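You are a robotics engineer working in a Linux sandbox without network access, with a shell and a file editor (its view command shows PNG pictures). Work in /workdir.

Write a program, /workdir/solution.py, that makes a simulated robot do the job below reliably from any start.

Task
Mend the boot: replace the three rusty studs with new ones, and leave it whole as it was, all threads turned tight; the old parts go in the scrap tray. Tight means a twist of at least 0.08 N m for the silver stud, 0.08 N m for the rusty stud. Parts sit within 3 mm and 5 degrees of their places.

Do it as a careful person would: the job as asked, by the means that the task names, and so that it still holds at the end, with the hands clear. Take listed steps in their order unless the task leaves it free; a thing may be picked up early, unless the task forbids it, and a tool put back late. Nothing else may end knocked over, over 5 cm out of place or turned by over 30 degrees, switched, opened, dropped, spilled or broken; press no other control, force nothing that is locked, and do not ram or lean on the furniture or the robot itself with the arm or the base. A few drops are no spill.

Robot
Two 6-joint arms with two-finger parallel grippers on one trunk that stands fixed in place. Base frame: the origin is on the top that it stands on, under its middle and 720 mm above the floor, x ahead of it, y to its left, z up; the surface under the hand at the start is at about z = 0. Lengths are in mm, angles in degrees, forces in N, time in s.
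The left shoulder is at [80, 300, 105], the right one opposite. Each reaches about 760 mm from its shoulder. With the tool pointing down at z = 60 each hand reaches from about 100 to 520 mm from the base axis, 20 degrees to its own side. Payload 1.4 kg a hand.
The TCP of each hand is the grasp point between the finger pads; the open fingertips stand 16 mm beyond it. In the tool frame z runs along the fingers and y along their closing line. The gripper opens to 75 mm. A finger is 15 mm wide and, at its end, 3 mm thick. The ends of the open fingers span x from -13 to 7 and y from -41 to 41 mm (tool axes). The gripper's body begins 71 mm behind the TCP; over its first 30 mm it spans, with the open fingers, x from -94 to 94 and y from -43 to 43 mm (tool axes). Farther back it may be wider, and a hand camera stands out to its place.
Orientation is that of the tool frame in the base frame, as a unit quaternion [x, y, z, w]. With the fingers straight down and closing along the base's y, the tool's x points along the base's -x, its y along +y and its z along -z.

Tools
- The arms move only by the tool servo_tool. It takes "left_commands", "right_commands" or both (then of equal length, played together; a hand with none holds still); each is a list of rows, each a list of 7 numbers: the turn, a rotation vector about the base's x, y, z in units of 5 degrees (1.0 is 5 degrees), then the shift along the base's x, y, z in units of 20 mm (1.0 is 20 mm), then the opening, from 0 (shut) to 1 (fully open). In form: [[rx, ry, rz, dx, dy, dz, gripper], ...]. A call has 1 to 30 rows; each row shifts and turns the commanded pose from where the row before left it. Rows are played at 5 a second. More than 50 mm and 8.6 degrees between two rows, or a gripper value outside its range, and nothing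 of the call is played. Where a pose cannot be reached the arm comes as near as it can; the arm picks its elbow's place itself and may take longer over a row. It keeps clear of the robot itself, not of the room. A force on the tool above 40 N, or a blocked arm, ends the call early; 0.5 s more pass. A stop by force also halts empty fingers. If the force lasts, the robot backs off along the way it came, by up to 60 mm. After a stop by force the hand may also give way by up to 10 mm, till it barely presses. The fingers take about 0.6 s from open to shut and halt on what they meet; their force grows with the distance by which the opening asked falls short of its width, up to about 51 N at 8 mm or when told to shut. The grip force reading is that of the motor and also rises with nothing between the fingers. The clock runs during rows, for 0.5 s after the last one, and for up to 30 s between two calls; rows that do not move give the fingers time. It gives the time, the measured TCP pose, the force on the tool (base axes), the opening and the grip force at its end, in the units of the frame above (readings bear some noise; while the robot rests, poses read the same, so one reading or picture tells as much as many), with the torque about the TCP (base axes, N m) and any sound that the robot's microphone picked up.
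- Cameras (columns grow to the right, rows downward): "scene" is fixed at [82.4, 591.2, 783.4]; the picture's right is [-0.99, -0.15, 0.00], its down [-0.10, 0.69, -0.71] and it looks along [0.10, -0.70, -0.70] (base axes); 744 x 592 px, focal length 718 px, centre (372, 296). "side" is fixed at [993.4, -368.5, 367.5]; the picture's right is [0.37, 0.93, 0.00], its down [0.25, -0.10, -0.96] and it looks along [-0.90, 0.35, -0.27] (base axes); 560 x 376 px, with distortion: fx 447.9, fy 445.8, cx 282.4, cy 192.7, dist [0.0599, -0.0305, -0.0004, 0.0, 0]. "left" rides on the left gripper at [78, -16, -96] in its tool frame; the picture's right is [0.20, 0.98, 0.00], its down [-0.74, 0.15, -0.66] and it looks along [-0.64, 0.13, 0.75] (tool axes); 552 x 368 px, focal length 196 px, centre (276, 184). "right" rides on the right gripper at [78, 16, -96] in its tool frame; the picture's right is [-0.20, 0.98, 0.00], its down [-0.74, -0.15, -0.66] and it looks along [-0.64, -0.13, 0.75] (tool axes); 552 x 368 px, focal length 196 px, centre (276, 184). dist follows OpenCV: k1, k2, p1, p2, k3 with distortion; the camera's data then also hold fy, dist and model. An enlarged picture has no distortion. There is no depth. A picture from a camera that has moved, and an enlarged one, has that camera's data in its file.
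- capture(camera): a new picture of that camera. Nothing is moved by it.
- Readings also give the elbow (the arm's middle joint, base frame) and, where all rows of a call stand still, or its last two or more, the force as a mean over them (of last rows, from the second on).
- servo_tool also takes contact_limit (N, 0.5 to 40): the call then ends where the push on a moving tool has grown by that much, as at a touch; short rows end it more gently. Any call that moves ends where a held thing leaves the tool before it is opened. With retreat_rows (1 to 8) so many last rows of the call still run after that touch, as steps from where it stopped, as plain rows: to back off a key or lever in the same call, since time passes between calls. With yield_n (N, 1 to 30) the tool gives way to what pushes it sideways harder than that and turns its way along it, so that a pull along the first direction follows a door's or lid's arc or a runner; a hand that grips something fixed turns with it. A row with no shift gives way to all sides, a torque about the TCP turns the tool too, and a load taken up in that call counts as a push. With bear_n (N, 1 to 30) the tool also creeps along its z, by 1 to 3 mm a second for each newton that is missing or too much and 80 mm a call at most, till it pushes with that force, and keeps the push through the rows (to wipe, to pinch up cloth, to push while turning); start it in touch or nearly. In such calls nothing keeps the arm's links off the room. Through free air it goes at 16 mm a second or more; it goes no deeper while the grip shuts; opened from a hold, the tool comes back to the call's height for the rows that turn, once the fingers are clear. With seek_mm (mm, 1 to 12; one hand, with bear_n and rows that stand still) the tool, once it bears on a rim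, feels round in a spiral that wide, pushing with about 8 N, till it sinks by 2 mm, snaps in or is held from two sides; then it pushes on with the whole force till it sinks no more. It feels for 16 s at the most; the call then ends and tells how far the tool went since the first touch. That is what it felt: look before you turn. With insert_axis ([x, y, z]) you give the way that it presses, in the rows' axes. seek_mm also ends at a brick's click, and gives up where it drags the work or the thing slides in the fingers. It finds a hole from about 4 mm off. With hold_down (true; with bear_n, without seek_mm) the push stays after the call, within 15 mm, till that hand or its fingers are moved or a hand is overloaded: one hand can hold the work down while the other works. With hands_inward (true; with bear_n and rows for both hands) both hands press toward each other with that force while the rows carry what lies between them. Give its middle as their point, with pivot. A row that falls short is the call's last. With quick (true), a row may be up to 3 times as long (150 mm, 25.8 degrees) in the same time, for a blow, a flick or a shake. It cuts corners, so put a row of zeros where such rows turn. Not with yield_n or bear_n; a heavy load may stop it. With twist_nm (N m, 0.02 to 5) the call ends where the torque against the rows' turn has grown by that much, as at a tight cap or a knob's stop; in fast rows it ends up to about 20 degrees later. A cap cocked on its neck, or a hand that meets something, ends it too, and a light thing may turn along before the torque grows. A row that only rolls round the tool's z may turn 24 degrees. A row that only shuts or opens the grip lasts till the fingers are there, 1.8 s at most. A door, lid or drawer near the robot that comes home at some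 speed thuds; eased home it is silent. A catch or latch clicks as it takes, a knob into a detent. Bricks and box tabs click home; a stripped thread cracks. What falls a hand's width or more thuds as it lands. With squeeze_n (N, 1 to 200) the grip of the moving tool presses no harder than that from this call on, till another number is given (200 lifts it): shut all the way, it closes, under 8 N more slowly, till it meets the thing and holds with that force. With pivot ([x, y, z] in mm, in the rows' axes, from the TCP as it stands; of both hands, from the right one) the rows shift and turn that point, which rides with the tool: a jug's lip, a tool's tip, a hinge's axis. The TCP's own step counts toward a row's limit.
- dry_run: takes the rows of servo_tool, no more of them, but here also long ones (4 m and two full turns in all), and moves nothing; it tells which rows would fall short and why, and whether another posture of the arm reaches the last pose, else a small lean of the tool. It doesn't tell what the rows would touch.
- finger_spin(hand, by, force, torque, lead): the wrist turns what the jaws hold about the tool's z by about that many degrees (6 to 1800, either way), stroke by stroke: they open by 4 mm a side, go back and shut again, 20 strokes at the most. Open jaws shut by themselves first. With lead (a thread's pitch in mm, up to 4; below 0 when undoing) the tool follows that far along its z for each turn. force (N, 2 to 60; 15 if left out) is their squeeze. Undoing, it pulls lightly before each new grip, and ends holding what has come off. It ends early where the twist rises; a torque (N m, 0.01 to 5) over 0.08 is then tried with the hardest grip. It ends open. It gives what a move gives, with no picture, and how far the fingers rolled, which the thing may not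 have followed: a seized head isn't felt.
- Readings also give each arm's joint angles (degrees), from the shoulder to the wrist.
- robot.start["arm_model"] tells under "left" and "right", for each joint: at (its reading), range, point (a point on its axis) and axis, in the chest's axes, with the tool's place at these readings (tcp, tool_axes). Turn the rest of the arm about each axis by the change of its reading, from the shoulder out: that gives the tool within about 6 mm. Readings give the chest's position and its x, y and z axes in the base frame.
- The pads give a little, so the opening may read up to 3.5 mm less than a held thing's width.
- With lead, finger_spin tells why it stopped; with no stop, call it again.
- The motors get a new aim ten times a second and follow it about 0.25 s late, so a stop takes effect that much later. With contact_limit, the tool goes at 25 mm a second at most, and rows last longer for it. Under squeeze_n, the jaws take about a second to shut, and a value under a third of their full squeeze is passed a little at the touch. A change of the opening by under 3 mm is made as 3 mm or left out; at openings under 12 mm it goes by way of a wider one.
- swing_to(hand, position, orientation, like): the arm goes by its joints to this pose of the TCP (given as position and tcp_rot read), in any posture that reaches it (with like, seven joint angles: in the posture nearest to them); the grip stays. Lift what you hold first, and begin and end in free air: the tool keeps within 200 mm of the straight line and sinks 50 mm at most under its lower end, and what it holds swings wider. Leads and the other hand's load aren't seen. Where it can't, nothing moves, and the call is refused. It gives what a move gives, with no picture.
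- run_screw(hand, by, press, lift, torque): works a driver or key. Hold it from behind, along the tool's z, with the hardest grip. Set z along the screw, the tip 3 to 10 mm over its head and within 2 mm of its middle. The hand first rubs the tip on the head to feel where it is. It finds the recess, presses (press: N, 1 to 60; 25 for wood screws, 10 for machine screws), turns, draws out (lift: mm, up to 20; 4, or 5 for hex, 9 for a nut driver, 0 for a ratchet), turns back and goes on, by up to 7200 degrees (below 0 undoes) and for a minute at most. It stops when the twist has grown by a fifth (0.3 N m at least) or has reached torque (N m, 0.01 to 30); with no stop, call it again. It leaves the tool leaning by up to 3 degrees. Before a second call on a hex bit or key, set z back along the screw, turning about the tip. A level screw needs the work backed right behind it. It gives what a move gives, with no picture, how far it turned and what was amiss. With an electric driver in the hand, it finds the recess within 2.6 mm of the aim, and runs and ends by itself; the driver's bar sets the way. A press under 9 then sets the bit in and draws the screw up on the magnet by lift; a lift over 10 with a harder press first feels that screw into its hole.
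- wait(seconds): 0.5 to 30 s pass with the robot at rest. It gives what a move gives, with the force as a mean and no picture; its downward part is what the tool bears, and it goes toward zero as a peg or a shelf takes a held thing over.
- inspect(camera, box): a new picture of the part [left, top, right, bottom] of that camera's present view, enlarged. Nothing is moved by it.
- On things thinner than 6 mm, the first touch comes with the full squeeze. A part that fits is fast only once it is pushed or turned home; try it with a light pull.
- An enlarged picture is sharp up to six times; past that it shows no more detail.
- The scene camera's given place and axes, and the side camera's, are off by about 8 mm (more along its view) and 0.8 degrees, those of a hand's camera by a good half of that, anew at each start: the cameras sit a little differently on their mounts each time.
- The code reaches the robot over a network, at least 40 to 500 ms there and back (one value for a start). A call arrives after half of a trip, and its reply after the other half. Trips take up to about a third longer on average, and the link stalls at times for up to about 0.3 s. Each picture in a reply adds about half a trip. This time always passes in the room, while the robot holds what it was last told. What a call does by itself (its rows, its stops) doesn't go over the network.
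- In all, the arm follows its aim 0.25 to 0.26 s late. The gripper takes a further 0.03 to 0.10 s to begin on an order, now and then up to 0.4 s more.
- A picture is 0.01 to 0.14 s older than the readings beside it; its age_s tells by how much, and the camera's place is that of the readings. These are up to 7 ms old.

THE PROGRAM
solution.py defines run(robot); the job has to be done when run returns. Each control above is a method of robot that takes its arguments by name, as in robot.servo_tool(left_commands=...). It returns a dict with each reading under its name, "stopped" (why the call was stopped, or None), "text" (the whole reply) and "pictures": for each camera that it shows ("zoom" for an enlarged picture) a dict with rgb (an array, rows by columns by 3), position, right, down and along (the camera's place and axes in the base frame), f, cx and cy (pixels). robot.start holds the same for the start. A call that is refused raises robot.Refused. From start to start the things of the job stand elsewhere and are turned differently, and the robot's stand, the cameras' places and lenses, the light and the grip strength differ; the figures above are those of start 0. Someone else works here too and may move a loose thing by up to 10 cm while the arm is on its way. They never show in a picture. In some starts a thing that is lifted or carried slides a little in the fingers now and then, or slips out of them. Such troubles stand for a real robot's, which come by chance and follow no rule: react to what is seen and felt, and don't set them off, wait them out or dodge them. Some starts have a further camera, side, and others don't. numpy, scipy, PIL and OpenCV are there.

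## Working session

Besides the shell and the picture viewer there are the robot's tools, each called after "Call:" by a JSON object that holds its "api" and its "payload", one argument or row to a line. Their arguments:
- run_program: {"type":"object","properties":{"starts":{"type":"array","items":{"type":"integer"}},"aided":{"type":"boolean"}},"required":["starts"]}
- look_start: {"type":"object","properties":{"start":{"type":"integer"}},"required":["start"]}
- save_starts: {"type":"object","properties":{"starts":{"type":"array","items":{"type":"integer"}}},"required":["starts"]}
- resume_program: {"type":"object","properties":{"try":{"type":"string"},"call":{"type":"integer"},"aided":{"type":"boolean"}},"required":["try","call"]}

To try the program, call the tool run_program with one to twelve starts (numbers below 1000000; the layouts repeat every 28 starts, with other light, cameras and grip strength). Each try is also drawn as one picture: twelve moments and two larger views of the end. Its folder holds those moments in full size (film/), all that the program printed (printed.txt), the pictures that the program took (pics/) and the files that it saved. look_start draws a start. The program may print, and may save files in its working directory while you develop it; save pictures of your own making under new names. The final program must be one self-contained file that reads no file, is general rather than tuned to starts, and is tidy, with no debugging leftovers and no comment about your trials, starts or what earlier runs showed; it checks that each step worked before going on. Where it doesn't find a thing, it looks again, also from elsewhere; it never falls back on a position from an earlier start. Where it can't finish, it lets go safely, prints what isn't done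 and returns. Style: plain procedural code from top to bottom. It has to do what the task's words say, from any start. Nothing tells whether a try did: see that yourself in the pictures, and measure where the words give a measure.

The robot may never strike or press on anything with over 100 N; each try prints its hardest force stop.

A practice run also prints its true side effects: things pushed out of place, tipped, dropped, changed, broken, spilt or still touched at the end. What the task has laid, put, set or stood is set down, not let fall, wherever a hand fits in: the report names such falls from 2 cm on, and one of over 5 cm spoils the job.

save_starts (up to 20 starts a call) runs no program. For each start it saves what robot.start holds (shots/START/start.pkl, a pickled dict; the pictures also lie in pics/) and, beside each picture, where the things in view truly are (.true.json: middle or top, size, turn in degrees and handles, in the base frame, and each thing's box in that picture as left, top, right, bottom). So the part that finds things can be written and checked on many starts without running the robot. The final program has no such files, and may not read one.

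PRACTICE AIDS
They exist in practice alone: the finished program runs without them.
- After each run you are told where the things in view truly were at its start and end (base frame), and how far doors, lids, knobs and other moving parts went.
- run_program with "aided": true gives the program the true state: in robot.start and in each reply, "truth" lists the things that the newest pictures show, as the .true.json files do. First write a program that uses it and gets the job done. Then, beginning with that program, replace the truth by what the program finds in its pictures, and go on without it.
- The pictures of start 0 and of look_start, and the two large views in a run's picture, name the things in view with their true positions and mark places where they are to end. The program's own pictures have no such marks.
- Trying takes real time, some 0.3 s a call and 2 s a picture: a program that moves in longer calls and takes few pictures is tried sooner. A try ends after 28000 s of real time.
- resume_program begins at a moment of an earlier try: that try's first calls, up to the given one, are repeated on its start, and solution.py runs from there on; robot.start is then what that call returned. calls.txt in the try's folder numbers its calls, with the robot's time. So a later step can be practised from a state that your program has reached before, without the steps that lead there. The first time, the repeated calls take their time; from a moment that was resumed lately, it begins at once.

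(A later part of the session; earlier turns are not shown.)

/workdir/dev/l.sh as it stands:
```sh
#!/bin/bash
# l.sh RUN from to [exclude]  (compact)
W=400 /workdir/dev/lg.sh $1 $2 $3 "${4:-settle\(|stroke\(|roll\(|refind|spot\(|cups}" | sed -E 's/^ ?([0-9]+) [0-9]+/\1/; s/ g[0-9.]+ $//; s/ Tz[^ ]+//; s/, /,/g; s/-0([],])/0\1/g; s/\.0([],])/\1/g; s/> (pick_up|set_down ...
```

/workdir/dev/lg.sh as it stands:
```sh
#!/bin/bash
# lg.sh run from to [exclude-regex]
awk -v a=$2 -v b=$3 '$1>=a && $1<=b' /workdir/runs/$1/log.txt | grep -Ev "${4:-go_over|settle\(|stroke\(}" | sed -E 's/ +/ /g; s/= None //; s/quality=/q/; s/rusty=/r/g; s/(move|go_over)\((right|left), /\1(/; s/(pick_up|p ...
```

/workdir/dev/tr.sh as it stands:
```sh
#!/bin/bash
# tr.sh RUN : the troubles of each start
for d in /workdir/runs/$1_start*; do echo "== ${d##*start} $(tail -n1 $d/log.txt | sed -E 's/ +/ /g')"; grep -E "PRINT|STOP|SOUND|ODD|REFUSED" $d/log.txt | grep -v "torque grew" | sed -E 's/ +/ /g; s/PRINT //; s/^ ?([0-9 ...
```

Call:
{"api": "run_program", "payload": {
  "starts": [81,68,64,58,59,79,60,62,63,65,66,67],
  "aided": true
}}

```text
start 81: the program ran to its end; ended at 802 s after 481 calls; force stops 0; side effects: boot stud3 is still touched; picture: runs/025_start81/film.png
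truly, at the start (base frame, mm): football boot middle [165.0, -56.0, 57.0], turned -94.0 degrees; silver stud middle [281.0, -339.0, 9.0], turned -25.0 degrees; silver stud middle [194.0, 41.0, 120.0], turned -94.0 degrees; silver stud middle [134.0, -78.0, 120.0], turned -94.0 degrees; silver stud middle [207.0, -410.0, 9.0], turned -58.0 degrees; silver stud middle [280.0, -586.0, 9.0], turned -162.0 degrees; silver stud middle [185.0, -139.0, 120.0], turned -94.0 degrees; rusty stud middle [151.0, 44.0, 120.0], turned -94.0 degrees; rusty stud middle [193.0, -83.0, 120.0], turned -94.0 degrees; rusty stud middle [133.0, -135.0, 120.0], turned -94.0 degrees; scrap tray top [375.0, -455.0, 12.0], turned -90.0 degrees; white wipe middle [475.0, -191.0, 30.0], its own corners [[470.0, -113.0, 26.0], [408.0, -255.0, 2.0], [522.0, -279.0, 0.0], [494.0, -119.0, 24.0]], 58% lying open; black right sandal middle [416.0, 160.0, 40.0], turned 136.0 degrees; cotton swab middle [565.0, 296.0, 23.0], turned -99.0 degrees; cotton swab middle [568.0, 289.0, 27.0], turned -74.0 degrees; scrap tray middle [375.0, -455.0, 19.0], turned -90.0 degrees
truly, at the end (base frame, mm): football boot middle [165.0, -56.0, 57.0], turned -94.0 degrees; silver stud middle [151.0, 44.0, 120.0], turned -144.0 degrees; silver stud middle [194.0, 41.0, 120.0], turned -94.0 degrees; silver stud middle [134.0, -78.0, 120.0], turned -94.0 degrees; silver stud middle [193.0, -82.0, 126.0], turned 169.0 degrees; silver stud middle [280.0, -586.0, 9.0], turned -162.0 degrees; silver stud middle [185.0, -139.0, 120.0], turned -94.0 degrees; rusty stud middle [361.0, -456.0, 24.0], turned 33.0 degrees; rusty stud middle [382.0, -488.0, 21.0], turned -26.0 degrees; rusty stud middle [403.0, -417.0,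 24.0], turned 93.0 degrees; scrap tray top [375.0, -455.0, 12.0], turned -90.0 degrees; pale blue toothbrush middle [415.0, -9.0, 7.0], turned 95.0 degrees; yellow tape roll middle [480.0, -148.0, 15.0], turned -50.0 degrees; white wipe middle [475.0, -191.0, 30.0], its own corners [[470.0, -113.0, 26.0], [408.0, -255.0, 2.0], [522.0, -279.0, 0.0], [494.0, -119.0, 24.0]], 58% lying open; black right sandal middle [416.0, 160.0, 40.0], turned 136.0 degrees; yellow hand brush middle [520.0, -38.0, 12.0], turned -73.0 degrees
481 kages/numpy/_core/_methods.py", line 43, in _amax
    return umr_maximum(a, axis, None, out, keepdims, initial, where)
ValueError: zero-size array to reduction operation maximum which has no identity

start 68: the program ran to its end; ended at 1677 s after 971 calls; force stops 0; side effects: none; picture: runs/025_start68/film.png
truly, at the start (base frame, mm): football boot middle [306.0, 18.0, 57.0], turned -89.0 degrees; silver stud middle [432.0, -180.0, 10.0], turned 4.0 degrees; silver stud middle [326.0, 116.0, 120.0], turned -89.0 degrees; silver stud middle [276.0, -7.0, 120.0], turned -89.0 degrees; silver stud middle [207.0, -200.0, 9.0], turned -16.0 degrees; silver stud middle [223.0, -329.0, 9.0], turned -136.0 degrees; silver stud middle [333.0, -63.0, 120.0], turned -89.0 degrees; rusty stud middle [283.0, 116.0, 120.0], turned -89.0 degrees; rusty stud middle [336.0, -6.0, 120.0], turned -89.0 degrees; rusty stud middle [281.0, -64.0, 120.0], turned -89.0 degrees; scrap tray top [426.0, -294.0, 12.0], turned -99.0 degrees; scrap tray middle [426.0, -294.0, 19.0], turned -99.0 degrees; stud board middle [386.0, -288.0, 9.0], turned -99.0 degrees; black right sandal middle [416.0, 360.0, 40.0], turned 136.0 degrees;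 pale blue toothbrush middle [415.0, 191.0, 7.0], turned 95.0 degrees; cream brush cup middle [310.0, -470.0, 48.0], turned -90.0 degrees
truly, at the end (base frame, mm): football boot middle [306.0, 18.0, 57.0], turned -89.0 degrees; silver stud middle [281.0, -64.0, 120.0], turned -145.0 degrees; silver stud middle [325.0, 117.0, 120.0], turned -89.0 degrees; silver stud middle [276.0, -7.0, 120.0], turned -89.0 degrees; silver stud middle [336.0, -6.0, 120.0], turned -146.0 degrees; silver stud middle [282.0, 116.0, 120.0], turned 99.0 degrees; silver stud middle [333.0, -63.0, 120.0], turned -89.0 degrees; rusty stud middle [422.0, -302.0, 21.0], turned 88.0 degrees; rusty stud middle [417.0, -250.0, 24.0], turned 121.0 degrees; rusty stud middle [433.0, -277.0, 21.0], turned 2.0 degrees; scrap tray top [426.0, -294.0, 12.0], turned -99.0 degrees; cream brush cup middle [310.0, -470.0, 48.0], turned -90.0 degrees; stud board middle [386.0, -288.0, 9.0], turned -99.0 degrees; scrap tray middle [426.0, -294.0, 19.0], turned -99.0 degrees; black right sandal middle [416.0, 360.0, 40.0], turned 136.0 degrees; sponge middle [450.0, -510.0, 16.0]
[971] troubles 0: The boot is mended.

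start 64: the program ran to its end; ended at 1435 s after 983 calls; force stops 0; side effects: none; picture: runs/025_start64/film.png
truly, at the start (base frame, mm): football boot middle [236.0, 24.0, 57.0], turned -44.0 degrees; silver stud middle [214.0, -301.0, 10.0], turned 153.0 degrees; silver stud middle [180.0, 108.0, 120.0], turned -44.0 degrees; silver stud middle [232.0, -14.0, 120.0], turned -44.0 degrees; silver stud middle [211.0, -349.0, 9.0], turned -140.0 degrees; silver stud middle [227.0, -389.0, 9.0], turned 34.0 degrees; silver stud middle [312.0, -14.0, 120.0], turned -44.0 degrees; rusty stud middle [150.0, 78.0, 120.0], turned -44.0 degrees; rusty stud middle [274.0, 29.0, 120.0], turned -44.0 degrees; rusty stud middle [276.0, -51.0, 120.0], turned -44.0 degrees; scrap tray top [375.0, -255.0, 12.0], turned -90.0 degrees; scrap tray middle [375.0, -255.0, 19.0], turned -90.0 degrees; black right sandal middle [416.0, 360.0, 40.0], turned 136.0 degrees; stud board middle [335.0, -255.0, 9.0], turned -90.0 degrees; pale blue toothbrush middle [415.0, 191.0, 7.0], turned 95.0 degrees; cream brush cup middle [310.0, -470.0, 48.0], turned -90.0 degrees
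truly, at the end (base frame, mm): football boot middle [238.0, 23.0, 57.0], turned -45.0 degrees; silver stud middle [276.0, 27.0, 120.0], turned -93.0 degrees; silver stud middle [183.0, 108.0, 120.0], turned -45.0 degrees; silver stud middle [234.0, -15.0, 120.0], turned -45.0 degrees; silver stud middle [277.0, -53.0, 120.0], turned -166.0 degrees; silver stud middle [153.0, 78.0, 120.0], turned -131.0 degrees; silver stud middle [314.0, -16.0, 120.0], turned -45.0 degrees; rusty stud middle [363.0, -255.0, 21.0], turned -50.0 degrees; rusty stud middle [407.0, -297.0, 21.0], turned 52.0 degrees; rusty stud middle [383.0, -216.0, 21.0], turned -131.0 degrees; scrap tray top [375.0, -255.0, 12.0], turned -90.0 degrees; cream brush cup middle [310.0, -470.0, 48.0], turned -90.0 degrees; stud board middle [335.0, -255.0, 9.0], turned -90.0 degrees; scrap tray middle [375.0, -255.0, 19.0], turned -90.0 degrees; black right sandal middle [416.0, 360.0, 40.0], turned 136.0 degrees; sponge middle [450.0, -510.0, 16.0]
[983] troubles 0: The boot is mended.

start 58: the program ran to its end; ended at 1283 s after 798 calls; force stops 0; side effects: none; picture: runs/025_start58/film.png
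truly, at the start (base frame, mm): football boot middle [199.0, 50.0, 57.0], turned -98.0 degrees; silver stud middle [302.0, -332.0, 17.0], turned -89.0 degrees; silver stud middle [234.0, 144.0, 120.0], turned -98.0 degrees; silver stud middle [165.0, 30.0, 120.0], turned -98.0 degrees; silver stud middle [244.0, -159.0, 10.0], turned -19.0 degrees; silver stud middle [215.0, -288.0, 9.0], turned -132.0 degrees; silver stud middle [212.0, -35.0, 120.0], turned -98.0 degrees; rusty stud middle [192.0, 150.0, 120.0], turned -98.0 degrees; rusty stud middle [225.0, 21.0, 120.0], turned -98.0 degrees; rusty stud middle [161.0, -27.0, 120.0], turned -98.0 degrees; scrap tray top [387.0, -178.0, 12.0], turned 40.0 degrees; black right sandal middle [416.0, 360.0, 40.0], turned 136.0 degrees; pale blue toothbrush middle [415.0, 191.0, 7.0], turned 95.0 degrees; stud board middle [334.0, -263.0, 9.0], turned -87.0 degrees; scrap tray middle [387.0, -178.0, 19.0], turned 40.0 degrees; cream brush cup middle [310.0, -470.0, 48.0], turned -90.0 degrees
truly, at the end (base frame, mm): football boot middle [199.0, 50.0, 57.0], turned -98.0 degrees; silver stud middle [161.0, -27.0, 120.0], turned -126.0 degrees; silver stud middle [234.0, 144.0, 120.0], turned -98.0 degrees; silver stud middle [165.0, 30.0, 120.0], turned -98.0 degrees; silver stud middle [225.0, 21.0, 120.0], turned 46.0 degrees; silver stud middle [191.0, 150.0, 120.0], turned -126.0 degrees; silver stud middle [213.0, -34.0, 120.0], turned -98.0 degrees; rusty stud middle [401.0, -191.0, 21.0], turned 174.0 degrees; rusty stud middle [387.0, -151.0, 21.0], turned 74.0 degrees; rusty stud middle [352.0, -188.0, 24.0], turned 42.0 degrees; scrap tray top [387.0, -178.0, 12.0], turned 40.0 degrees; stud board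 middle [334.0, -263.0, 9.0], turned -87.0 degrees; cream brush cup middle [310.0, -470.0, 48.0], turned -90.0 degrees; black right sandal middle [416.0, 360.0, 40.0], turned 136.0 degrees; scrap tray middle [387.0, -178.0, 19.0], turned 40.0 degrees; sponge middle [450.0, -510.0, 16.0]
[798] troubles 1: The boot is mended.

start 59: the program ran to its end; ended at 1151 s after 696 calls; force stops 0; side effects: boot stud3 is still touched; picture: runs/025_start59/film.png
truly, at the start (base frame, mm): football boot middle [196.0, 57.0, 57.0], turned -86.0 degrees; silver stud middle [232.0, -287.0, 9.0], turned 91.0 degrees; silver stud middle [212.0, 157.0, 120.0], turned -86.0 degrees; silver stud middle [168.0, 31.0, 120.0], turned -86.0 degrees; silver stud middle [228.0, -115.0, 9.0], turned -60.0 degrees; silver stud middle [340.0, -369.0, 9.0], turned 179.0 degrees; silver stud middle [227.0, -22.0, 120.0], turned -86.0 degrees; rusty stud middle [169.0, 154.0, 120.0], turned -86.0 degrees; rusty stud middle [228.0, 35.0, 120.0], turned -86.0 degrees; rusty stud middle [175.0, -26.0, 120.0], turned -86.0 degrees; scrap tray top [430.0, -236.0, 12.0], turned -88.0 degrees; black right sandal middle [416.0, 360.0, 40.0], turned 136.0 degrees; scrap tray middle [430.0, -236.0, 19.0], turned -88.0 degrees; stud board middle [390.0, -237.0, 9.0], turned -88.0 degrees; pale blue toothbrush middle [415.0, 191.0, 7.0], turned 95.0 degrees; cream brush cup middle [310.0, -470.0, 48.0], turned -90.0 degrees
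truly, at the end (base frame, mm): football boot middle [196.0, 57.0, 57.0], turned -87.0 degrees; silver stud middle [169.0, 154.0, 120.0], turned -73.0 degrees; silver stud middle [212.0, 157.0, 120.0], turned -87.0 degrees; silver stud middle [168.0, 31.0, 120.0], turned -87.0 degrees; silver stud middle [175.0, -26.0, 126.0], turned 157.0 degrees; silver stud middle [228.0, 35.0, 120.0], turned -17.0 degrees; silver stud middle [227.0, -23.0, 120.0], turned -87.0 degrees; rusty stud middle [424.0, -243.0, 21.0], turned 103.0 degrees; rusty stud middle [394.0, -211.0, 21.0], turned 124.0 degrees; rusty stud middle [409.0, -280.0, 24.0], turned 110.0 degrees; scrap tray top [430.0, -236.0, 12.0], turned -88.0 degrees; black right sandal middle [416.0, 360.0, 40.0], turned 136.0 degrees; stud board middle [390.0, -237.0, 9.0], turned -88.0 degrees; white wipe middle [475.0, 9.0, 30.0], its own corners [[470.0, 87.0, 26.0], [408.0, -55.0, 2.0], [522.0, -79.0, 0.0], [494.0, 81.0, 24.0]], 58% lying open; pale blue toothbrush middle [415.0, 191.0, 7.0], turned 95.0 degrees; yellow tape roll middle [480.0, 52.0, 15.0], turned -50.0 degrees
696 kages/numpy/_core/_methods.py", line 43, in _amax
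    return umr_maximum(a, axis, None, out, keepdims, initial, where)
ValueError: zero-size array to reduction operation maximum which has no identity

start 79: the program ran to its end; ended at 2399 s after 1621 calls; force stops 0; side effects: none; picture: runs/025_start79/film.png
truly, at the start (base frame, mm): football boot middle [176.0, 22.0, 57.0], turned -67.0 degrees; silver stud middle [209.0, -191.0, 9.0], turned 103.0 degrees; silver stud middle [157.0, 121.0, 120.0], turned -67.0 degrees; silver stud middle [158.0, -13.0, 120.0], turned -67.0 degrees; silver stud middle [254.0, -410.0, 9.0], turned -10.0 degrees; silver stud middle [383.0, -113.0, 9.0], turned 15.0 degrees; silver stud middle [233.0, -43.0, 120.0], turned -67.0 degrees; rusty stud middle [117.0, 103.0, 120.0], turned -67.0 degrees; rusty stud middle [213.0, 11.0, 120.0], turned -67.0 degrees; rusty stud middle [185.0, -63.0, 120.0], turned -67.0 degrees; scrap tray top [372.0, -271.0, 12.0], turned -91.0 degrees; scrap tray middle [372.0, -271.0, 19.0], turned -91.0 degrees; black right sandal middle [416.0, 360.0, 40.0], turned 136.0 degrees; stud board middle [332.0, -270.0, 9.0], turned -91.0 degrees; pale blue toothbrush middle [415.0, 191.0, 7.0], turned 95.0 degrees; cream brush cup middle [310.0, -470.0, 48.0], turned -90.0 degrees
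truly, at the end (base frame, mm): football boot middle [176.0, 22.0, 57.0], turned -67.0 degrees; silver stud middle [118.0, 104.0, 120.0], turned -118.0 degrees; silver stud middle [157.0, 121.0, 120.0], turned -67.0 degrees; silver stud middle [158.0, -13.0, 120.0], turned -67.0 degrees; silver stud middle [213.0, 11.0, 120.0], turned 2.0 degrees; silver stud middle [119.0, -330.0, 9.0], turned -154.0 degrees; silver stud middle [232.0, -43.0, 120.0], turned -67.0 degrees; rusty stud middle [369.0, -279.0, 21.0], turned -151.0 degrees; rusty stud middle [357.0, -230.0, 24.0], turned 65.0 degrees; rusty stud middle [355.0, -310.0, 24.0], turned 105.0 degrees; scrap tray top [372.0, -271.0, 12.0], turned -91.0 degrees; black right sandal middle [416.0, 360.0, 40.0], turned 136.0 degrees; cream brush cup middle [310.0, -470.0, 48.0], turned -90.0 degrees; pale blue toothbrush middle [415.0, 191.0, 7.0], turned 95.0 degrees; steel dish for used swabs middle [300.0, -600.0, 9.0], turned -2.0 degrees; stud board middle [332.0, -270.0, 9.0], turned -91.0 degrees
truly, parts that move: steel pump dish slides from 0 (shut) to 6 (open) mm: -0 at the start, -0 to -0 on the way, -0 at the end
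1621 on.py", line 1678, in print
    elif DEV['troubles'] > 9: raise RuntimeError('too many troubles')
                              ^^^^^^^^^^^^^^^^^^^^^^^^^^^^^^^^^^^^^^^
RuntimeError: too many troubles

start 60: the program ran to its end; ended at 1414 s after 839 calls; force stops 0; side effects: none; picture: runs/025_start60/film.png
truly, at the start (base frame, mm): football boot middle [188.0, 31.0, 57.0], turned -63.0 degrees; silver stud middle [235.0, -336.0, 17.0], turned 59.0 degrees; silver stud middle [163.0, 128.0, 120.0], turned -63.0 degrees; silver stud middle [172.0, -5.0, 120.0], turned -63.0 degrees; silver stud middle [208.0, -259.0, 9.0], turned 93.0 degrees; silver stud middle [310.0, -398.0, 9.0], turned 15.0 degrees; silver stud middle [248.0, -30.0, 120.0], turned -63.0 degrees; rusty stud middle [125.0, 109.0, 120.0], turned -63.0 degrees; rusty stud middle [226.0, 22.0, 120.0], turned -63.0 degrees; rusty stud middle [201.0, -54.0, 120.0], turned -63.0 degrees; scrap tray top [383.0, -226.0, 12.0], turned 19.0 degrees; black right sandal middle [416.0, 360.0, 40.0], turned 136.0 degrees; scrap tray middle [383.0, -226.0, 19.0], turned 19.0 degrees; stud board middle [335.0, -255.0, 9.0], turned -90.0 degrees; pale blue toothbrush middle [415.0, 191.0, 7.0], turned 95.0 degrees; black sandal sole middle [569.0, -288.0, 15.0], turned -89.0 degrees
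truly, at the end (base frame, mm): football boot middle [187.0, 30.0, 57.0], turned -63.0 degrees; silver stud middle [201.0, -54.0, 120.0], turned -141.0 degrees; silver stud middle [162.0, 128.0, 120.0], turned -63.0 degrees; silver stud middle [172.0, -5.0, 120.0], turned -63.0 degrees; silver stud middle [124.0, 108.0, 120.0], turned -56.0 degrees; silver stud middle [225.0, 22.0, 120.0], turned -22.0 degrees; silver stud middle [248.0, -31.0, 120.0], turned -63.0 degrees; rusty stud middle [351.0, -239.0, 22.0], turned -3.0 degrees; rusty stud middle [391.0, -219.0, 21.0], turned -109.0 degrees; rusty stud middle [420.0, -229.0, 21.0], turned 101.0 degrees; scrap tray top [383.0, -226.0, 12.0], turned 20.0 degrees; cream brush cup middle [310.0, -470.0, 48.0], turned -90.0 degrees; stud board middle [335.0, -255.0, 9.0], turned -90.0 degrees; scrap tray middle [383.0, -226.0, 19.0], turned 20.0 degrees; black right sandal middle [416.0, 360.0, 40.0], turned 136.0 degrees; sponge middle [450.0, -510.0, 16.0]
truly, parts that move: steel pump dish slides from 0 (shut) to 6 (open) mm: -0 at the start, -0 to -0 on the way, -0 at the end
[839] troubles 1: The boot is mended.

start 62: the program ran to its end; ended at 1387 s after 833 calls; force stops 0; side effects: none; picture: runs/025_start62/film.png
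truly, at the start (base frame, mm): football boot middle [225.0, 54.0, 57.0], turned -95.0 degrees; silver stud middle [218.0, -122.0, 9.0], turned 167.0 degrees; silver stud middle [255.0, 150.0, 120.0], turned -95.0 degrees; silver stud middle [193.0, 32.0, 120.0], turned -95.0 degrees; silver stud middle [204.0, -215.0, 9.0], turned -77.0 degrees; silver stud middle [264.0, -378.0, 9.0], turned 28.0 degrees; silver stud middle [243.0, -29.0, 120.0], turned -95.0 degrees; rusty stud middle [212.0, 154.0, 120.0], turned -95.0 degrees; rusty stud middle [252.0, 27.0, 120.0], turned -95.0 degrees; rusty stud middle [191.0, -25.0, 120.0], turned -95.0 degrees; scrap tray top [427.0, -214.0, 12.0], turned -81.0 degrees; black right sandal middle [416.0, 360.0, 40.0], turned 136.0 degrees; scrap tray middle [427.0, -214.0, 19.0], turned -81.0 degrees; stud board middle [388.0, -220.0, 9.0], turned -81.0 degrees; pale blue toothbrush middle [415.0, 191.0, 7.0], turned 95.0 degrees; cream brush cup middle [310.0, -470.0, 48.0], turned -90.0 degrees
truly, at the end (base frame, mm): football boot middle [223.0, 54.0, 57.0], turned -95.0 degrees; silver stud middle [210.0, 154.0, 120.0], turned -138.0 degrees; silver stud middle [253.0, 150.0, 120.0], turned -95.0 degrees; silver stud middle [191.0, 32.0, 120.0], turned -95.0 degrees; silver stud middle [190.0, -25.0, 120.0], turned -106.0 degrees; silver stud middle [251.0, 27.0, 120.0], turned -94.0 degrees; silver stud middle [242.0, -29.0, 120.0], turned -95.0 degrees; rusty stud middle [424.0, -224.0, 21.0], turned 104.0 degrees; rusty stud middle [391.0, -188.0, 21.0], turned -168.0 degrees; rusty stud middle [408.0, -170.0, 21.0], turned 58.0 degrees; scrap tray top [427.0, -214.0, 12.0], turned -81.0 degrees; cream brush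 cup middle [310.0, -470.0, 48.0], turned -90.0 degrees; black right sandal middle [416.0, 360.0, 40.0], turned 136.0 degrees; stud board middle [388.0, -220.0, 9.0], turned -81.0 degrees; scrap tray middle [427.0, -214.0, 19.0], turned -81.0 degrees; sponge middle [450.0, -510.0, 16.0]
[833] troubles 0: The boot is mended.

start 63: the program ran to its end; ended at 1509 s after 932 calls; force stops 0; side effects: none; picture: runs/025_start63/film.png
truly, at the start (base frame, mm): football boot middle [174.0, 46.0, 57.0], turned -62.0 degrees; silver stud middle [377.0, -119.0, 9.0], turned 95.0 degrees; silver stud middle [146.0, 143.0, 120.0], turned -62.0 degrees; silver stud middle [159.0, 10.0, 120.0], turned -62.0 degrees; silver stud middle [203.0, -228.0, 9.0], turned 71.0 degrees; silver stud middle [242.0, -190.0, 17.0], turned 145.0 degrees; silver stud middle [235.0, -13.0, 120.0], turned -62.0 degrees; rusty stud middle [108.0, 123.0, 120.0], turned -62.0 degrees; rusty stud middle [212.0, 39.0, 120.0], turned -62.0 degrees; rusty stud middle [190.0, -38.0, 120.0], turned -62.0 degrees; scrap tray top [388.0, -265.0, 12.0], turned -90.0 degrees; scrap tray middle [388.0, -265.0, 19.0], turned -90.0 degrees; black right sandal middle [416.0, 360.0, 40.0], turned 136.0 degrees; stud board middle [348.0, -265.0, 9.0], turned -90.0 degrees; pale blue toothbrush middle [415.0, 191.0, 7.0], turned 95.0 degrees; cream brush cup middle [310.0, -470.0, 48.0], turned -90.0 degrees
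truly, at the end (base frame, mm): football boot middle [174.0, 46.0, 57.0], turned -61.0 degrees; silver stud middle [212.0, 39.0, 120.0], turned -108.0 degrees; silver stud middle [145.0, 143.0, 120.0], turned -61.0 degrees; silver stud middle [159.0, 11.0, 120.0], turned -61.0 degrees; silver stud middle [108.0, 123.0, 120.0], turned -110.0 degrees; silver stud middle [190.0, -38.0, 120.0], turned -163.0 degrees; silver stud middle [236.0, -13.0, 120.0], turned -61.0 degrees; rusty stud middle [371.0, -267.0, 22.0], turned -12.0 degrees; rusty stud middle [391.0, -225.0, 24.0], turned -173.0 degrees; rusty stud middle [402.0, -302.0, 21.0], turned 63.0 degrees; scrap tray top [389.0, -265.0, 12.0], turned -90.0 degrees; cream brush cup middle [310.0, -470.0, 48.0], turned -90.0 degrees; stud board middle [348.0, -265.0, 9.0], turned -90.0 degrees; scrap tray middle [389.0, -265.0, 19.0], turned -90.0 degrees; black right sandal middle [416.0, 360.0, 40.0], turned 136.0 degrees; sponge middle [450.0, -510.0, 16.0]
truly, parts that move: steel pump dish slides from 0 (shut) to 6 (open) mm: -0 at the start, -0 to -0 on the way, -0 at the end
[932] troubles 1: The boot is mended.

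start 65: the program ran to its end; ended at 1496 s after 786 calls; force stops 0; side effects: none; picture: runs/025_start65/film.png
truly, at the start (base frame, mm): football boot middle [223.0, 47.0, 57.0], turned -81.0 degrees; silver stud middle [307.0, -102.0, 9.0], turned -96.0 degrees; silver stud middle [229.0, 147.0, 120.0], turned -81.0 degrees; silver stud middle [198.0, 18.0, 120.0], turned -81.0 degrees; silver stud middle [235.0, -109.0, 9.0], turned -121.0 degrees; silver stud middle [280.0, -387.0, 9.0], turned -4.0 degrees; silver stud middle [262.0, -29.0, 120.0], turned -81.0 degrees; rusty stud middle [186.0, 140.0, 120.0], turned -81.0 degrees; rusty stud middle [257.0, 28.0, 120.0], turned -81.0 degrees; rusty stud middle [211.0, -38.0, 120.0], turned -81.0 degrees; scrap tray top [412.0, -237.0, 12.0], turned -97.0 degrees; black right sandal middle [416.0, 360.0, 40.0], turned 136.0 degrees; scrap tray middle [412.0, -237.0, 19.0], turned -97.0 degrees; stud board middle [373.0, -232.0, 9.0], turned -97.0 degrees; pale blue toothbrush middle [415.0, 191.0, 7.0], turned 95.0 degrees; cream brush cup middle [310.0, -470.0, 48.0], turned -90.0 degrees
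truly, at the end (base frame, mm): football boot middle [223.0, 47.0, 57.0], turned -81.0 degrees; silver stud middle [211.0, -38.0, 120.0], turned -15.0 degrees; silver stud middle [228.0, 147.0, 120.0], turned -80.0 degrees; silver stud middle [198.0, 18.0, 120.0], turned -80.0 degrees; silver stud middle [257.0, 27.0, 120.0], turned -14.0 degrees; silver stud middle [186.0, 140.0, 120.0], turned -134.0 degrees; silver stud middle [262.0, -29.0, 120.0], turned -80.0 degrees; rusty stud middle [408.0, -236.0, 21.0], turned 55.0 degrees; rusty stud middle [379.0, -191.0, 21.0], turned -24.0 degrees; rusty stud middle [426.0, -196.0, 21.0], turned 70.0 degrees; scrap tray top [412.0, -237.0, 12.0], turned -97.0 degrees; cream brush cup middle [310.0, -470.0, 48.0], turned -90.0 degrees; stud board middle [373.0, -232.0, 9.0], turned -97.0 degrees; black right sandal middle [416.0, 360.0, 40.0], turned 136.0 degrees; scrap tray middle [412.0, -237.0, 19.0], turned -97.0 degrees; sponge middle [450.0, -510.0, 16.0]
[786] troubles 0: The boot is mended.

start 66: the program ran to its end; ended at 1237 s after 775 calls; force stops 0; side effects: none; picture: runs/025_start66/film.png
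truly, at the start (base frame, mm): football boot middle [194.0, 32.0, 57.0], turned -69.0 degrees; silver stud middle [190.0, -395.0, 9.0], turned -66.0 degrees; silver stud middle [179.0, 132.0, 120.0], turned -69.0 degrees; silver stud middle [175.0, -2.0, 120.0], turned -69.0 degrees; silver stud middle [213.0, -152.0, 17.0], turned -88.0 degrees; silver stud middle [310.0, -107.0, 9.0], turned -2.0 degrees; silver stud middle [247.0, -35.0, 120.0], turned -69.0 degrees; rusty stud middle [139.0, 116.0, 120.0], turned -69.0 degrees; rusty stud middle [231.0, 20.0, 120.0], turned -69.0 degrees; rusty stud middle [199.0, -53.0, 120.0], turned -69.0 degrees; scrap tray top [327.0, -253.0, 12.0], turned -95.0 degrees; black right sandal middle [366.0, 360.0, 40.0], turned 136.0 degrees; scrap tray middle [327.0, -253.0, 19.0], turned -95.0 degrees; pale blue toothbrush middle [365.0, 191.0, 7.0], turned 95.0 degrees; black sandal sole middle [503.0, -286.0, 15.0], turned -91.0 degrees; stud board middle [288.0, -250.0, 9.0], turned -95.0 degrees
truly, at the end (base frame, mm): football boot middle [194.0, 32.0, 57.0], turned -70.0 degrees; silver stud middle [140.0, 117.0, 120.0], turned -128.0 degrees; silver stud middle [181.0, 132.0, 120.0], turned -70.0 degrees; silver stud middle [174.0, -1.0, 120.0], turned -70.0 degrees; silver stud middle [197.0, -54.0, 120.0], turned -134.0 degrees; silver stud middle [230.0, 19.0, 120.0], turned -57.0 degrees; silver stud middle [246.0, -36.0, 120.0], turned -70.0 degrees; rusty stud middle [328.0, -242.0, 21.0], turned -7.0 degrees; rusty stud middle [314.0, -290.0, 24.0], turned 130.0 degrees; rusty stud middle [345.0, -210.0, 21.0], turned 63.0 degrees; scrap tray top [328.0, -254.0, 12.0], turned -95.0 degrees; scrap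 tray middle [328.0, -254.0, 19.0], turned -95.0 degrees; stud board middle [289.0, -250.0, 9.0], turned -95.0 degrees; cream brush cup middle [260.0, -470.0, 48.0], turned -90.0 degrees; black right sandal middle [366.0, 360.0, 40.0], turned 136.0 degrees; sponge middle [400.0, -510.0, 16.0]
truly, parts that move: steel pump dish slides from 0 (shut) to 6 (open) mm: -0 at the start, -0 to -0 on the way, -0 at the end
[775] troubles 0: The boot is mended.

start 67: the program ran to its end; ended at 806 s after 398 calls; force stops 0; side effects: boot stud3 is still touched; picture: runs/025_start67/film.png
truly, at the start (base frame, mm): football boot middle [178.0, 94.0, 57.0], turned -87.0 degrees; silver stud middle [259.0, -266.0, 17.0], turned -127.0 degrees; silver stud middle [195.0, 193.0, 120.0], turned -87.0 degrees; silver stud middle [149.0, 68.0, 120.0], turned -87.0 degrees; silver stud middle [341.0, -363.0, 9.0], turned -99.0 degrees; silver stud middle [308.0, -335.0, 17.0], turned 76.0 degrees; silver stud middle [208.0, 14.0, 120.0], turned -87.0 degrees; rusty stud middle [152.0, 191.0, 120.0], turned -87.0 degrees; rusty stud middle [209.0, 71.0, 120.0], turned -87.0 degrees; rusty stud middle [156.0, 11.0, 120.0], turned -87.0 degrees; scrap tray top [419.0, -180.0, 12.0], turned 173.0 degrees; black right sandal middle [416.0, 360.0, 40.0], turned 136.0 degrees; stud board middle [372.0, -254.0, 9.0], turned -102.0 degrees; pale blue toothbrush middle [415.0, 191.0, 7.0], turned 95.0 degrees; scrap tray middle [419.0, -180.0, 19.0], turned 173.0 degrees; cream brush cup middle [310.0, -470.0, 48.0], turned -90.0 degrees
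truly, at the end (base frame, mm): football boot middle [178.0, 94.0, 57.0], turned -87.0 degrees; silver stud middle [259.0, -266.0, 17.0], turned -127.0 degrees; silver stud middle [195.0, 193.0, 120.0], turned -87.0 degrees; silver stud middle [149.0, 68.0, 120.0], turned -87.0 degrees; silver stud middle [142.0, -472.0, 28.0], turned 158.0 degrees; silver stud middle [308.0, -335.0, 17.0], turned 76.0 degrees; silver stud middle [208.0, 14.0, 120.0], turned -87.0 degrees; rusty stud middle [421.0, -179.0, 22.0], turned 96.0 degrees; rusty stud middle [381.0, -176.0, 21.0], turned 134.0 degrees; rusty stud middle [439.0, -206.0, 21.0], turned 51.0 degrees; scrap tray top [419.0, -180.0, 12.0], turned 173.0 degrees; cream brush cup middle [310.0, -470.0, 48.0], turned -90.0 degrees; steel dish for used swabs middle [300.0, -600.0, 9.0], turned -2.0 degrees; black right sandal middle [416.0, 360.0, 40.0], turned 136.0 degrees; sponge middle [450.0, -510.0, 16.0]; stud board middle [372.0, -254.0, 9.0], turned -102.0 degrees
truly, parts that move: steel pump dish slides from 0 (shut) to 6 (open) mm: -0 at the start, -0 to -0 on the way, -0 at the end
398 on.py", line 1678, in print
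    elif DEV['troubles'] > 9: raise RuntimeError('too many troubles')
                              ^^^^^^^^^^^^^^^^^^^^^^^^^^^^^^^^^^^^^^^
RuntimeError: too many troubles
```

```bash
cd /workdir; dev/tr.sh 025; tail -n 22 runs/025_start81/log.txt | cut -c1-200
```

```text
== 58  798 1283 END real 1927 cpu 82
491 put_in: a stud is not where it was seen
798 The boot is mended.
== 59  696 1150 END real 1652 cpu 64
== 60  839 1414 END real 2023 cpu 74
540 STOP stopped in row 4 (right hand): the arm was blocked (hand on something outside); the commanded pose is now the m
540 ODD ['stopped in row 4 (right hand): the arm was blocked (hand on something outside); the commanded pose is now the 
540 put_in: stopped in row 4 (right hand): the arm was blocked (hand on something outside); the commanded pose is now th
839 The boot is mended.
== 62  833 1387 END real 1986 cpu 68
833 The boot is mended.
== 63  932 1509 END real 2117 cpu 69
555 put_in: the stud sits badly in the fingers
932 The boot is mended.
== 64  983 1435 END real 2060 cpu 70
983 The boot is mended.
== 65  786 1496 END real 2064 cpu 65
786 The boot is mended.
== 66  775 1237 END real 1834 cpu 69
775 The boot is mended.
== 67  398 806 END real 1174 cpu 63
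343 ODD ["right hand out of reach, approached as far as the arm can: row 3 (row 3: the arm would meet the robot's body; 
344 put_in: the right hand could not go where it was sent
349 ODD ["right hand out of reach, approached as far as the arm can: row 3 (row 3: the arm would meet the robot's body; 
350 put_in: the right hand could not go where it was sent
355 ODD ["right hand out of reach, approached as far as the arm can: row 3 (row 3: the arm would meet the robot's body; 
356 put_in: the right hand could not go where it was sent
361 ODD ["right hand out of reach, approached as far as the arm can: row 3 (row 3: the arm would meet the robot's body; 
362 put_in: the right hand could not go where it was sent
367 ODD ["right hand out of reach, approached as far as the arm can: row 3 (row 3: the arm would meet the robot's body; 
368 put_in: the right hand could not go where it was sent
373 ODD ["right hand out of reach, approached as far as the arm can: row 3 (row 3: the arm would meet the robot's body; 
374 put_in: the right hand could not go where it was sent
379 ODD ["right hand out of reach, approached as far as the arm can: row 3 (row 3: the arm would meet the robot's body; 
380 put_in: the right hand could not go where it was sent
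385 ODD ["right hand out of reach, approached as far as the arm can: row 3 (row 3: the arm would meet the robot's body; 
386 put_in: the right hand could not go where it was sent
391 ODD ["right hand out of reach, approached as far as the arm can: row 3 (row 3: the arm would meet the robot's body; 
392 free_hand: the right hand could not go where it was sent
397 ODD ["right hand out of reach, approached as far as the arm can: row 3 (row 3: the arm would meet the robot's body; 
398 free_hand: the right hand could not go where it was sent
== 68  971 1677 END real 2370 cpu 86
971 The boot is mended.
== 79 1621 2387 END real 3796 cpu 899
330 ODD ["right hand out of reach, approached as far as the arm can: row 4 (row 4: the arm would meet the robot's body; 
331 put_in: the right hand could not go where it was sent
364 put_in: a stud is not where it was seen
790 put_in: no loose new stud is to be seen
   also 912 1031 1162 1294 1429
1497 ODD ["right hand out of reach, approached as far as the arm can: row 11 (row 11: the arm would meet the robot's bod
1498 put_in: the right hand could not go where it was sent
1621 put_in: no loose new stud is to be seen
== 81  481 802 END real 1189 cpu 41
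           ~~~~~^^^^^^^^^^^^^^^^^^^^^^^^^^^^
  File "solution.py", line 728, in sight
    p, R, quality, information = refind(picture)
                                 ~~~~~~^^^^^^^^^
  File "solution.py", line 1764, in refind
    r = _refind(picture)
  File "solution.py", line 720, in refind
    p, R, _ = locate(picture, boot_model, p, turns, 130, 2.5, (20, 20, 10, 2, 2, 10), (-14, 0, 14), 2)
              ~~~~~~^^^^^^^^^^^^^^^^^^^^^^^^^^^^^^^^^^^^^^^^^^^^^^^^^^^^^^^^^^^^^^^^^^^^^^^^^^^^^^^^^^
  File "solution.py", line 467, in locate
    for _, p, R in search(picture, model, middle + UP * height, turns, span, step)[:count]:
                   ~~~~~~^^^^^^^^^^^^^^^^^^^^^^^^^^^^^^^^^^^^^^^^^^^^^^^^^^^^^^^^^
  File "solution.py", line 447, in search
    half = max(np.abs(cells).max() for cells, _ in figures)
  File "solution.py", line 447, in <genexpr>
    half = max(np.abs(cells).max() for cells, _ in figures)
               ~~~~~~~~~~~~~~~~~^^
    return umr_maximum(a, axis, None, out, keepdims, initial, where)
ValueError: zero-size array to reduction operation maximum which has no identity

 481    802  END real 1189 cpu 41
```

```bash
cd /workdir; W=210 dev/l.sh 025_start81 455 481 "settle\(|File|\^\^" | cut -c1-210 | head -50; W=210 dev/l.sh 025_start59 680 696 "settle\(|File|\^\^" | cut -c1-210 | head -30
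```

```text
456 move([201.9,-417.8,23.7],<y-148 z[0.52,0.33,-0.79]>) -> r [202,-417.3,24] <y-148 z[0.52,0.33,-0.79]> F[0.6,-1.2,0.2] w31.5
457 shut(right,25) = 18.40 -> r [201.6,-416.8,23.3] <y-148 z[0.52,0.33,-0.79]> F[0.5,0.4,2.6] w18.4
458 move([201.6,-416.8,47.3],<y-148 z[0.52,0.33,-0.79]>) -> r [202.4,-419.2,48.4] <y-148 z[0.52,0.32,-0.79]> F[0.9,-0.7,-1.6] w18.4
459 measure_held() = pic ([-0.5,0,12.2],<y2 z[-0.82,-0.01,-0.57]>) world ([208.5,-415.5,38.4],<y-148 z[-0.85,-0.53,-0.05]>)TRUE silver [206,-412,34] yaw-57.0 tilt90 z[25,43] 
459 plan_standing(3) = <y80 z[0.15,0.8,-0.57]> 
459 > stand_in_hole(3)
460 go_over([187,-104.5,181],<y57 z[0,0,-1]>) -> r [186.2,-106.2,181.5] <y57 z[0.02,0.04,-1]> F[-0.2,-1.9,-1.1] w18.4
461 refind q0.77 d [0,-0.1,-0.3] [-0.2,0.5,0]
462 measure_held() = pic ([-0.8,0.1,12.8],<y1 z[-0.81,0,-0.59]>) world ([186.6,-104.9,169],<y56 z[0.42,0.65,0.63]>)TRUE silver [183,-97,169] yaw147.0 tilt49 z[154,183] 
462 plan_standing(3) = <y80 z[0.14,0.8,-0.59]> 
463 go_over([196.3,-98.2,159.4],<y80 z[0.14,0.8,-0.59]>) -> r [194.8,-100.5,157.4] <y80 z[0.15,0.79,-0.59]> F[0.1,0.7,0.4] w18.4
464 measure_held() = pic ([-0.8,0,12.7],<y2 z[-0.81,-0.01,-0.59]>) world ([196.7,-90,150.5],<y77 z[0.01,0.01,1]>)TRUE silver [191,-83,152] yaw170.0 tilt1 z[139,164] 
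465 refind q0.67 d [0.8,0.7,1.5] [0.5,0.4,0.1]
466 move([196.3,-98.1,143.3],<y80 z[0.15,0.8,-0.59]>) -> r [197.2,-99.1,140.4] <y80 z[0.15,0.79,-0.59]> F[-0.2,-0.2,1.3] w18.4
467 measure_held() = pic ([-1.2,0.1,13.1],<y-0 z[-0.81,0.02,-0.58]>) world ([199.2,-87.9,133.5],<y78 z[-0.03,0.02,1]>)TRUE silver [195,-81,136] yaw169.0 tilt1 z[124,149] 
468 refind q0.65 d [-0.6,-0.1,-0.5] [0.1,-0.3,0]
469 move([196.2,-99,136.2],<y80 z[0.14,0.8,-0.58]>) -> r [196.1,-99.9,136.7] <y79 z[0.14,0.8,-0.58]> F[0.5,0.8,2] w18.4
470 measure_held() = pic ([-1.6,0.1,13.5],<y-0 z[-0.81,0.03,-0.59]>) world ([198.1,-88.1,130.2],<y78 z[0,-0.01,1]>)TRUE silver [193,-81,132] yaw169.0 tilt3 z[119,145] 
471 refind q0.64 d [0.2,-0.2,-0.2] [0,-0.1,0]
475 move([196.1,-99.6,128.5],<y80 z[0.14,0.8,-0.58]>) -> r [195.9,-100.4,130.9] <y79 z[0.14,0.8,-0.58]> F[0.3,-0.1,1.4] w18.5
476 move([196.9,-95.6,128.5],<y80 z[0.14,0.8,-0.58]>) -> r [194.7,-99.3,128.4] <y80 z[0.13,0.8,-0.59]> F[-1.7,-10.7,6] w18.5
477 move([195.2,-104.5,128.5],<y80 z[0.14,0.8,-0.58]>) -> r [195.9,-101,130.6] <y80 z[0.13,0.81,-0.57]> F[2.5,5.7,-2.1] w18.4
478 move([197,-94.7,128.5],<y80 z[0.14,0.8,-0.58]>) -> r [194.8,-98.5,129.1] <y79 z[0.13,0.8,-0.59]> F[-3,-10,4] w18.4
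479 move([195.4,-99.7,128.3],<y80 z[0.14,0.8,-0.58]>) -> r [194.7,-100,130.9] <y80 z[0.14,0.8,-0.58]> F[2.4,-0.4,1.5] w18.4
480 measure_held() ([-1.6,0.1,13.5],<y-0 z[-0.81,0.03,-0.59]>) world ([196.6,-88.2,124.4],<y78 z[0,-0.01,1]>)TRUE silver [193,-82,126] yaw169.0 tilt0 z[114,139] 
481 Traceback (most recent call last):
481 END real 1189 cpu 41
680 go_over([177.3,-36,160.1],<y64 z[0.33,0.68,-0.65]>) -> r [177.4,-36.7,161] <y65 z[0.32,0.69,-0.65]> F[0.7,0.2,1.3] w18.5
681 measure_held() = pic ([-1.5,0.1,13.6],<y-1 z[-0.77,0,-0.64]>) world ([182.1,-26.5,153.2],<y66 z[0.02,0.01,1]>)TRUE silver [175,-30,155] yaw155.0 tilt4 z[142,168] 
682 refind q0.72 d [0.4,3.2,1.3] [0.3,-0.3,-0.2]
683 move([177.8,-35.3,144.1],<y64 z[0.33,0.69,-0.64]>) -> r [177.4,-35.9,141.2] <y64 z[0.33,0.69,-0.65]> F[-0.2,0.2,1.3] w18.5
684 measure_held() = pic ([0.6,0.1,11.4],<y0 z[-0.83,0,-0.56]>) world ([180.9,-28.4,133.4],<y64 z[0.04,0.1,0.99]>)TRUE silver [177,-26,136] yaw154.0 tilt3 z[123,149] 
685 refind q0.65 d [-1.8,-0.8,0.3] [0.5,-0.8,0.1]
686 move([177.4,-34.2,136.3],<y64 z[0.36,0.75,-0.56]>) -> r [178.2,-34.4,137.7] <y64 z[0.36,0.75,-0.55]> F[0.7,2,1.3] w18.5
687 measure_held() = pic ([0.4,-0.1,11.7],<y0 z[-0.83,0.01,-0.56]>) world ([182.3,-25.8,130.9],<y63 z[-0.01,0,1]>)TRUE silver [177,-24,132] yaw154.0 tilt4 z[120,145] 
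688 refind q0.65 d [0.9,0.9,0.3] [0.1,-0.2,0]
690 move([177.1,-34.4,128.8],<y64 z[0.36,0.75,-0.56]>) -> r [176.2,-34.9,130.9] <y64 z[0.36,0.75,-0.56]> F[-2.3,-4.3,6.4] w18.5
691 move([178.8,-30.8,128.8],<y64 z[0.36,0.75,-0.56]>) -> r [177,-35.3,130.2] <y64 z[0.36,0.74,-0.56]> F[-3.8,-6.6,5.6] w18.5
692 move([174.9,-38.9,128.8],<y64 z[0.36,0.75,-0.56]>) -> r [176.2,-35.7,130.9] <y64 z[0.36,0.76,-0.54]> F[1.5,5.1,-1.4] w18.5
693 move([179.2,-29.9,128.8],<y64 z[0.36,0.75,-0.56]>) -> r [176.6,-34.9,128.9] <y64 z[0.36,0.74,-0.57]> F[-3.5,-9.1,2.7] w18.5
694 move([176.4,-35.3,128.4],<y64 z[0.36,0.75,-0.56]>) -> r [177.2,-35.6,130.8] <y64 z[0.36,0.75,-0.55]> F[0.1,2.1,1.5] w18.5
695 measure_held() = pic ([0.9,0,11.2],<y-1 z[-0.82,0.01,-0.57]>) world ([181,-27.6,123.9],<y66 z[-0.02,-0.02,1]>)TRUE silver [175,-26,126] yaw157.0 tilt0 z[114,138] 
696 Traceback (most recent call last):
696 END real 1652 cpu 64
```

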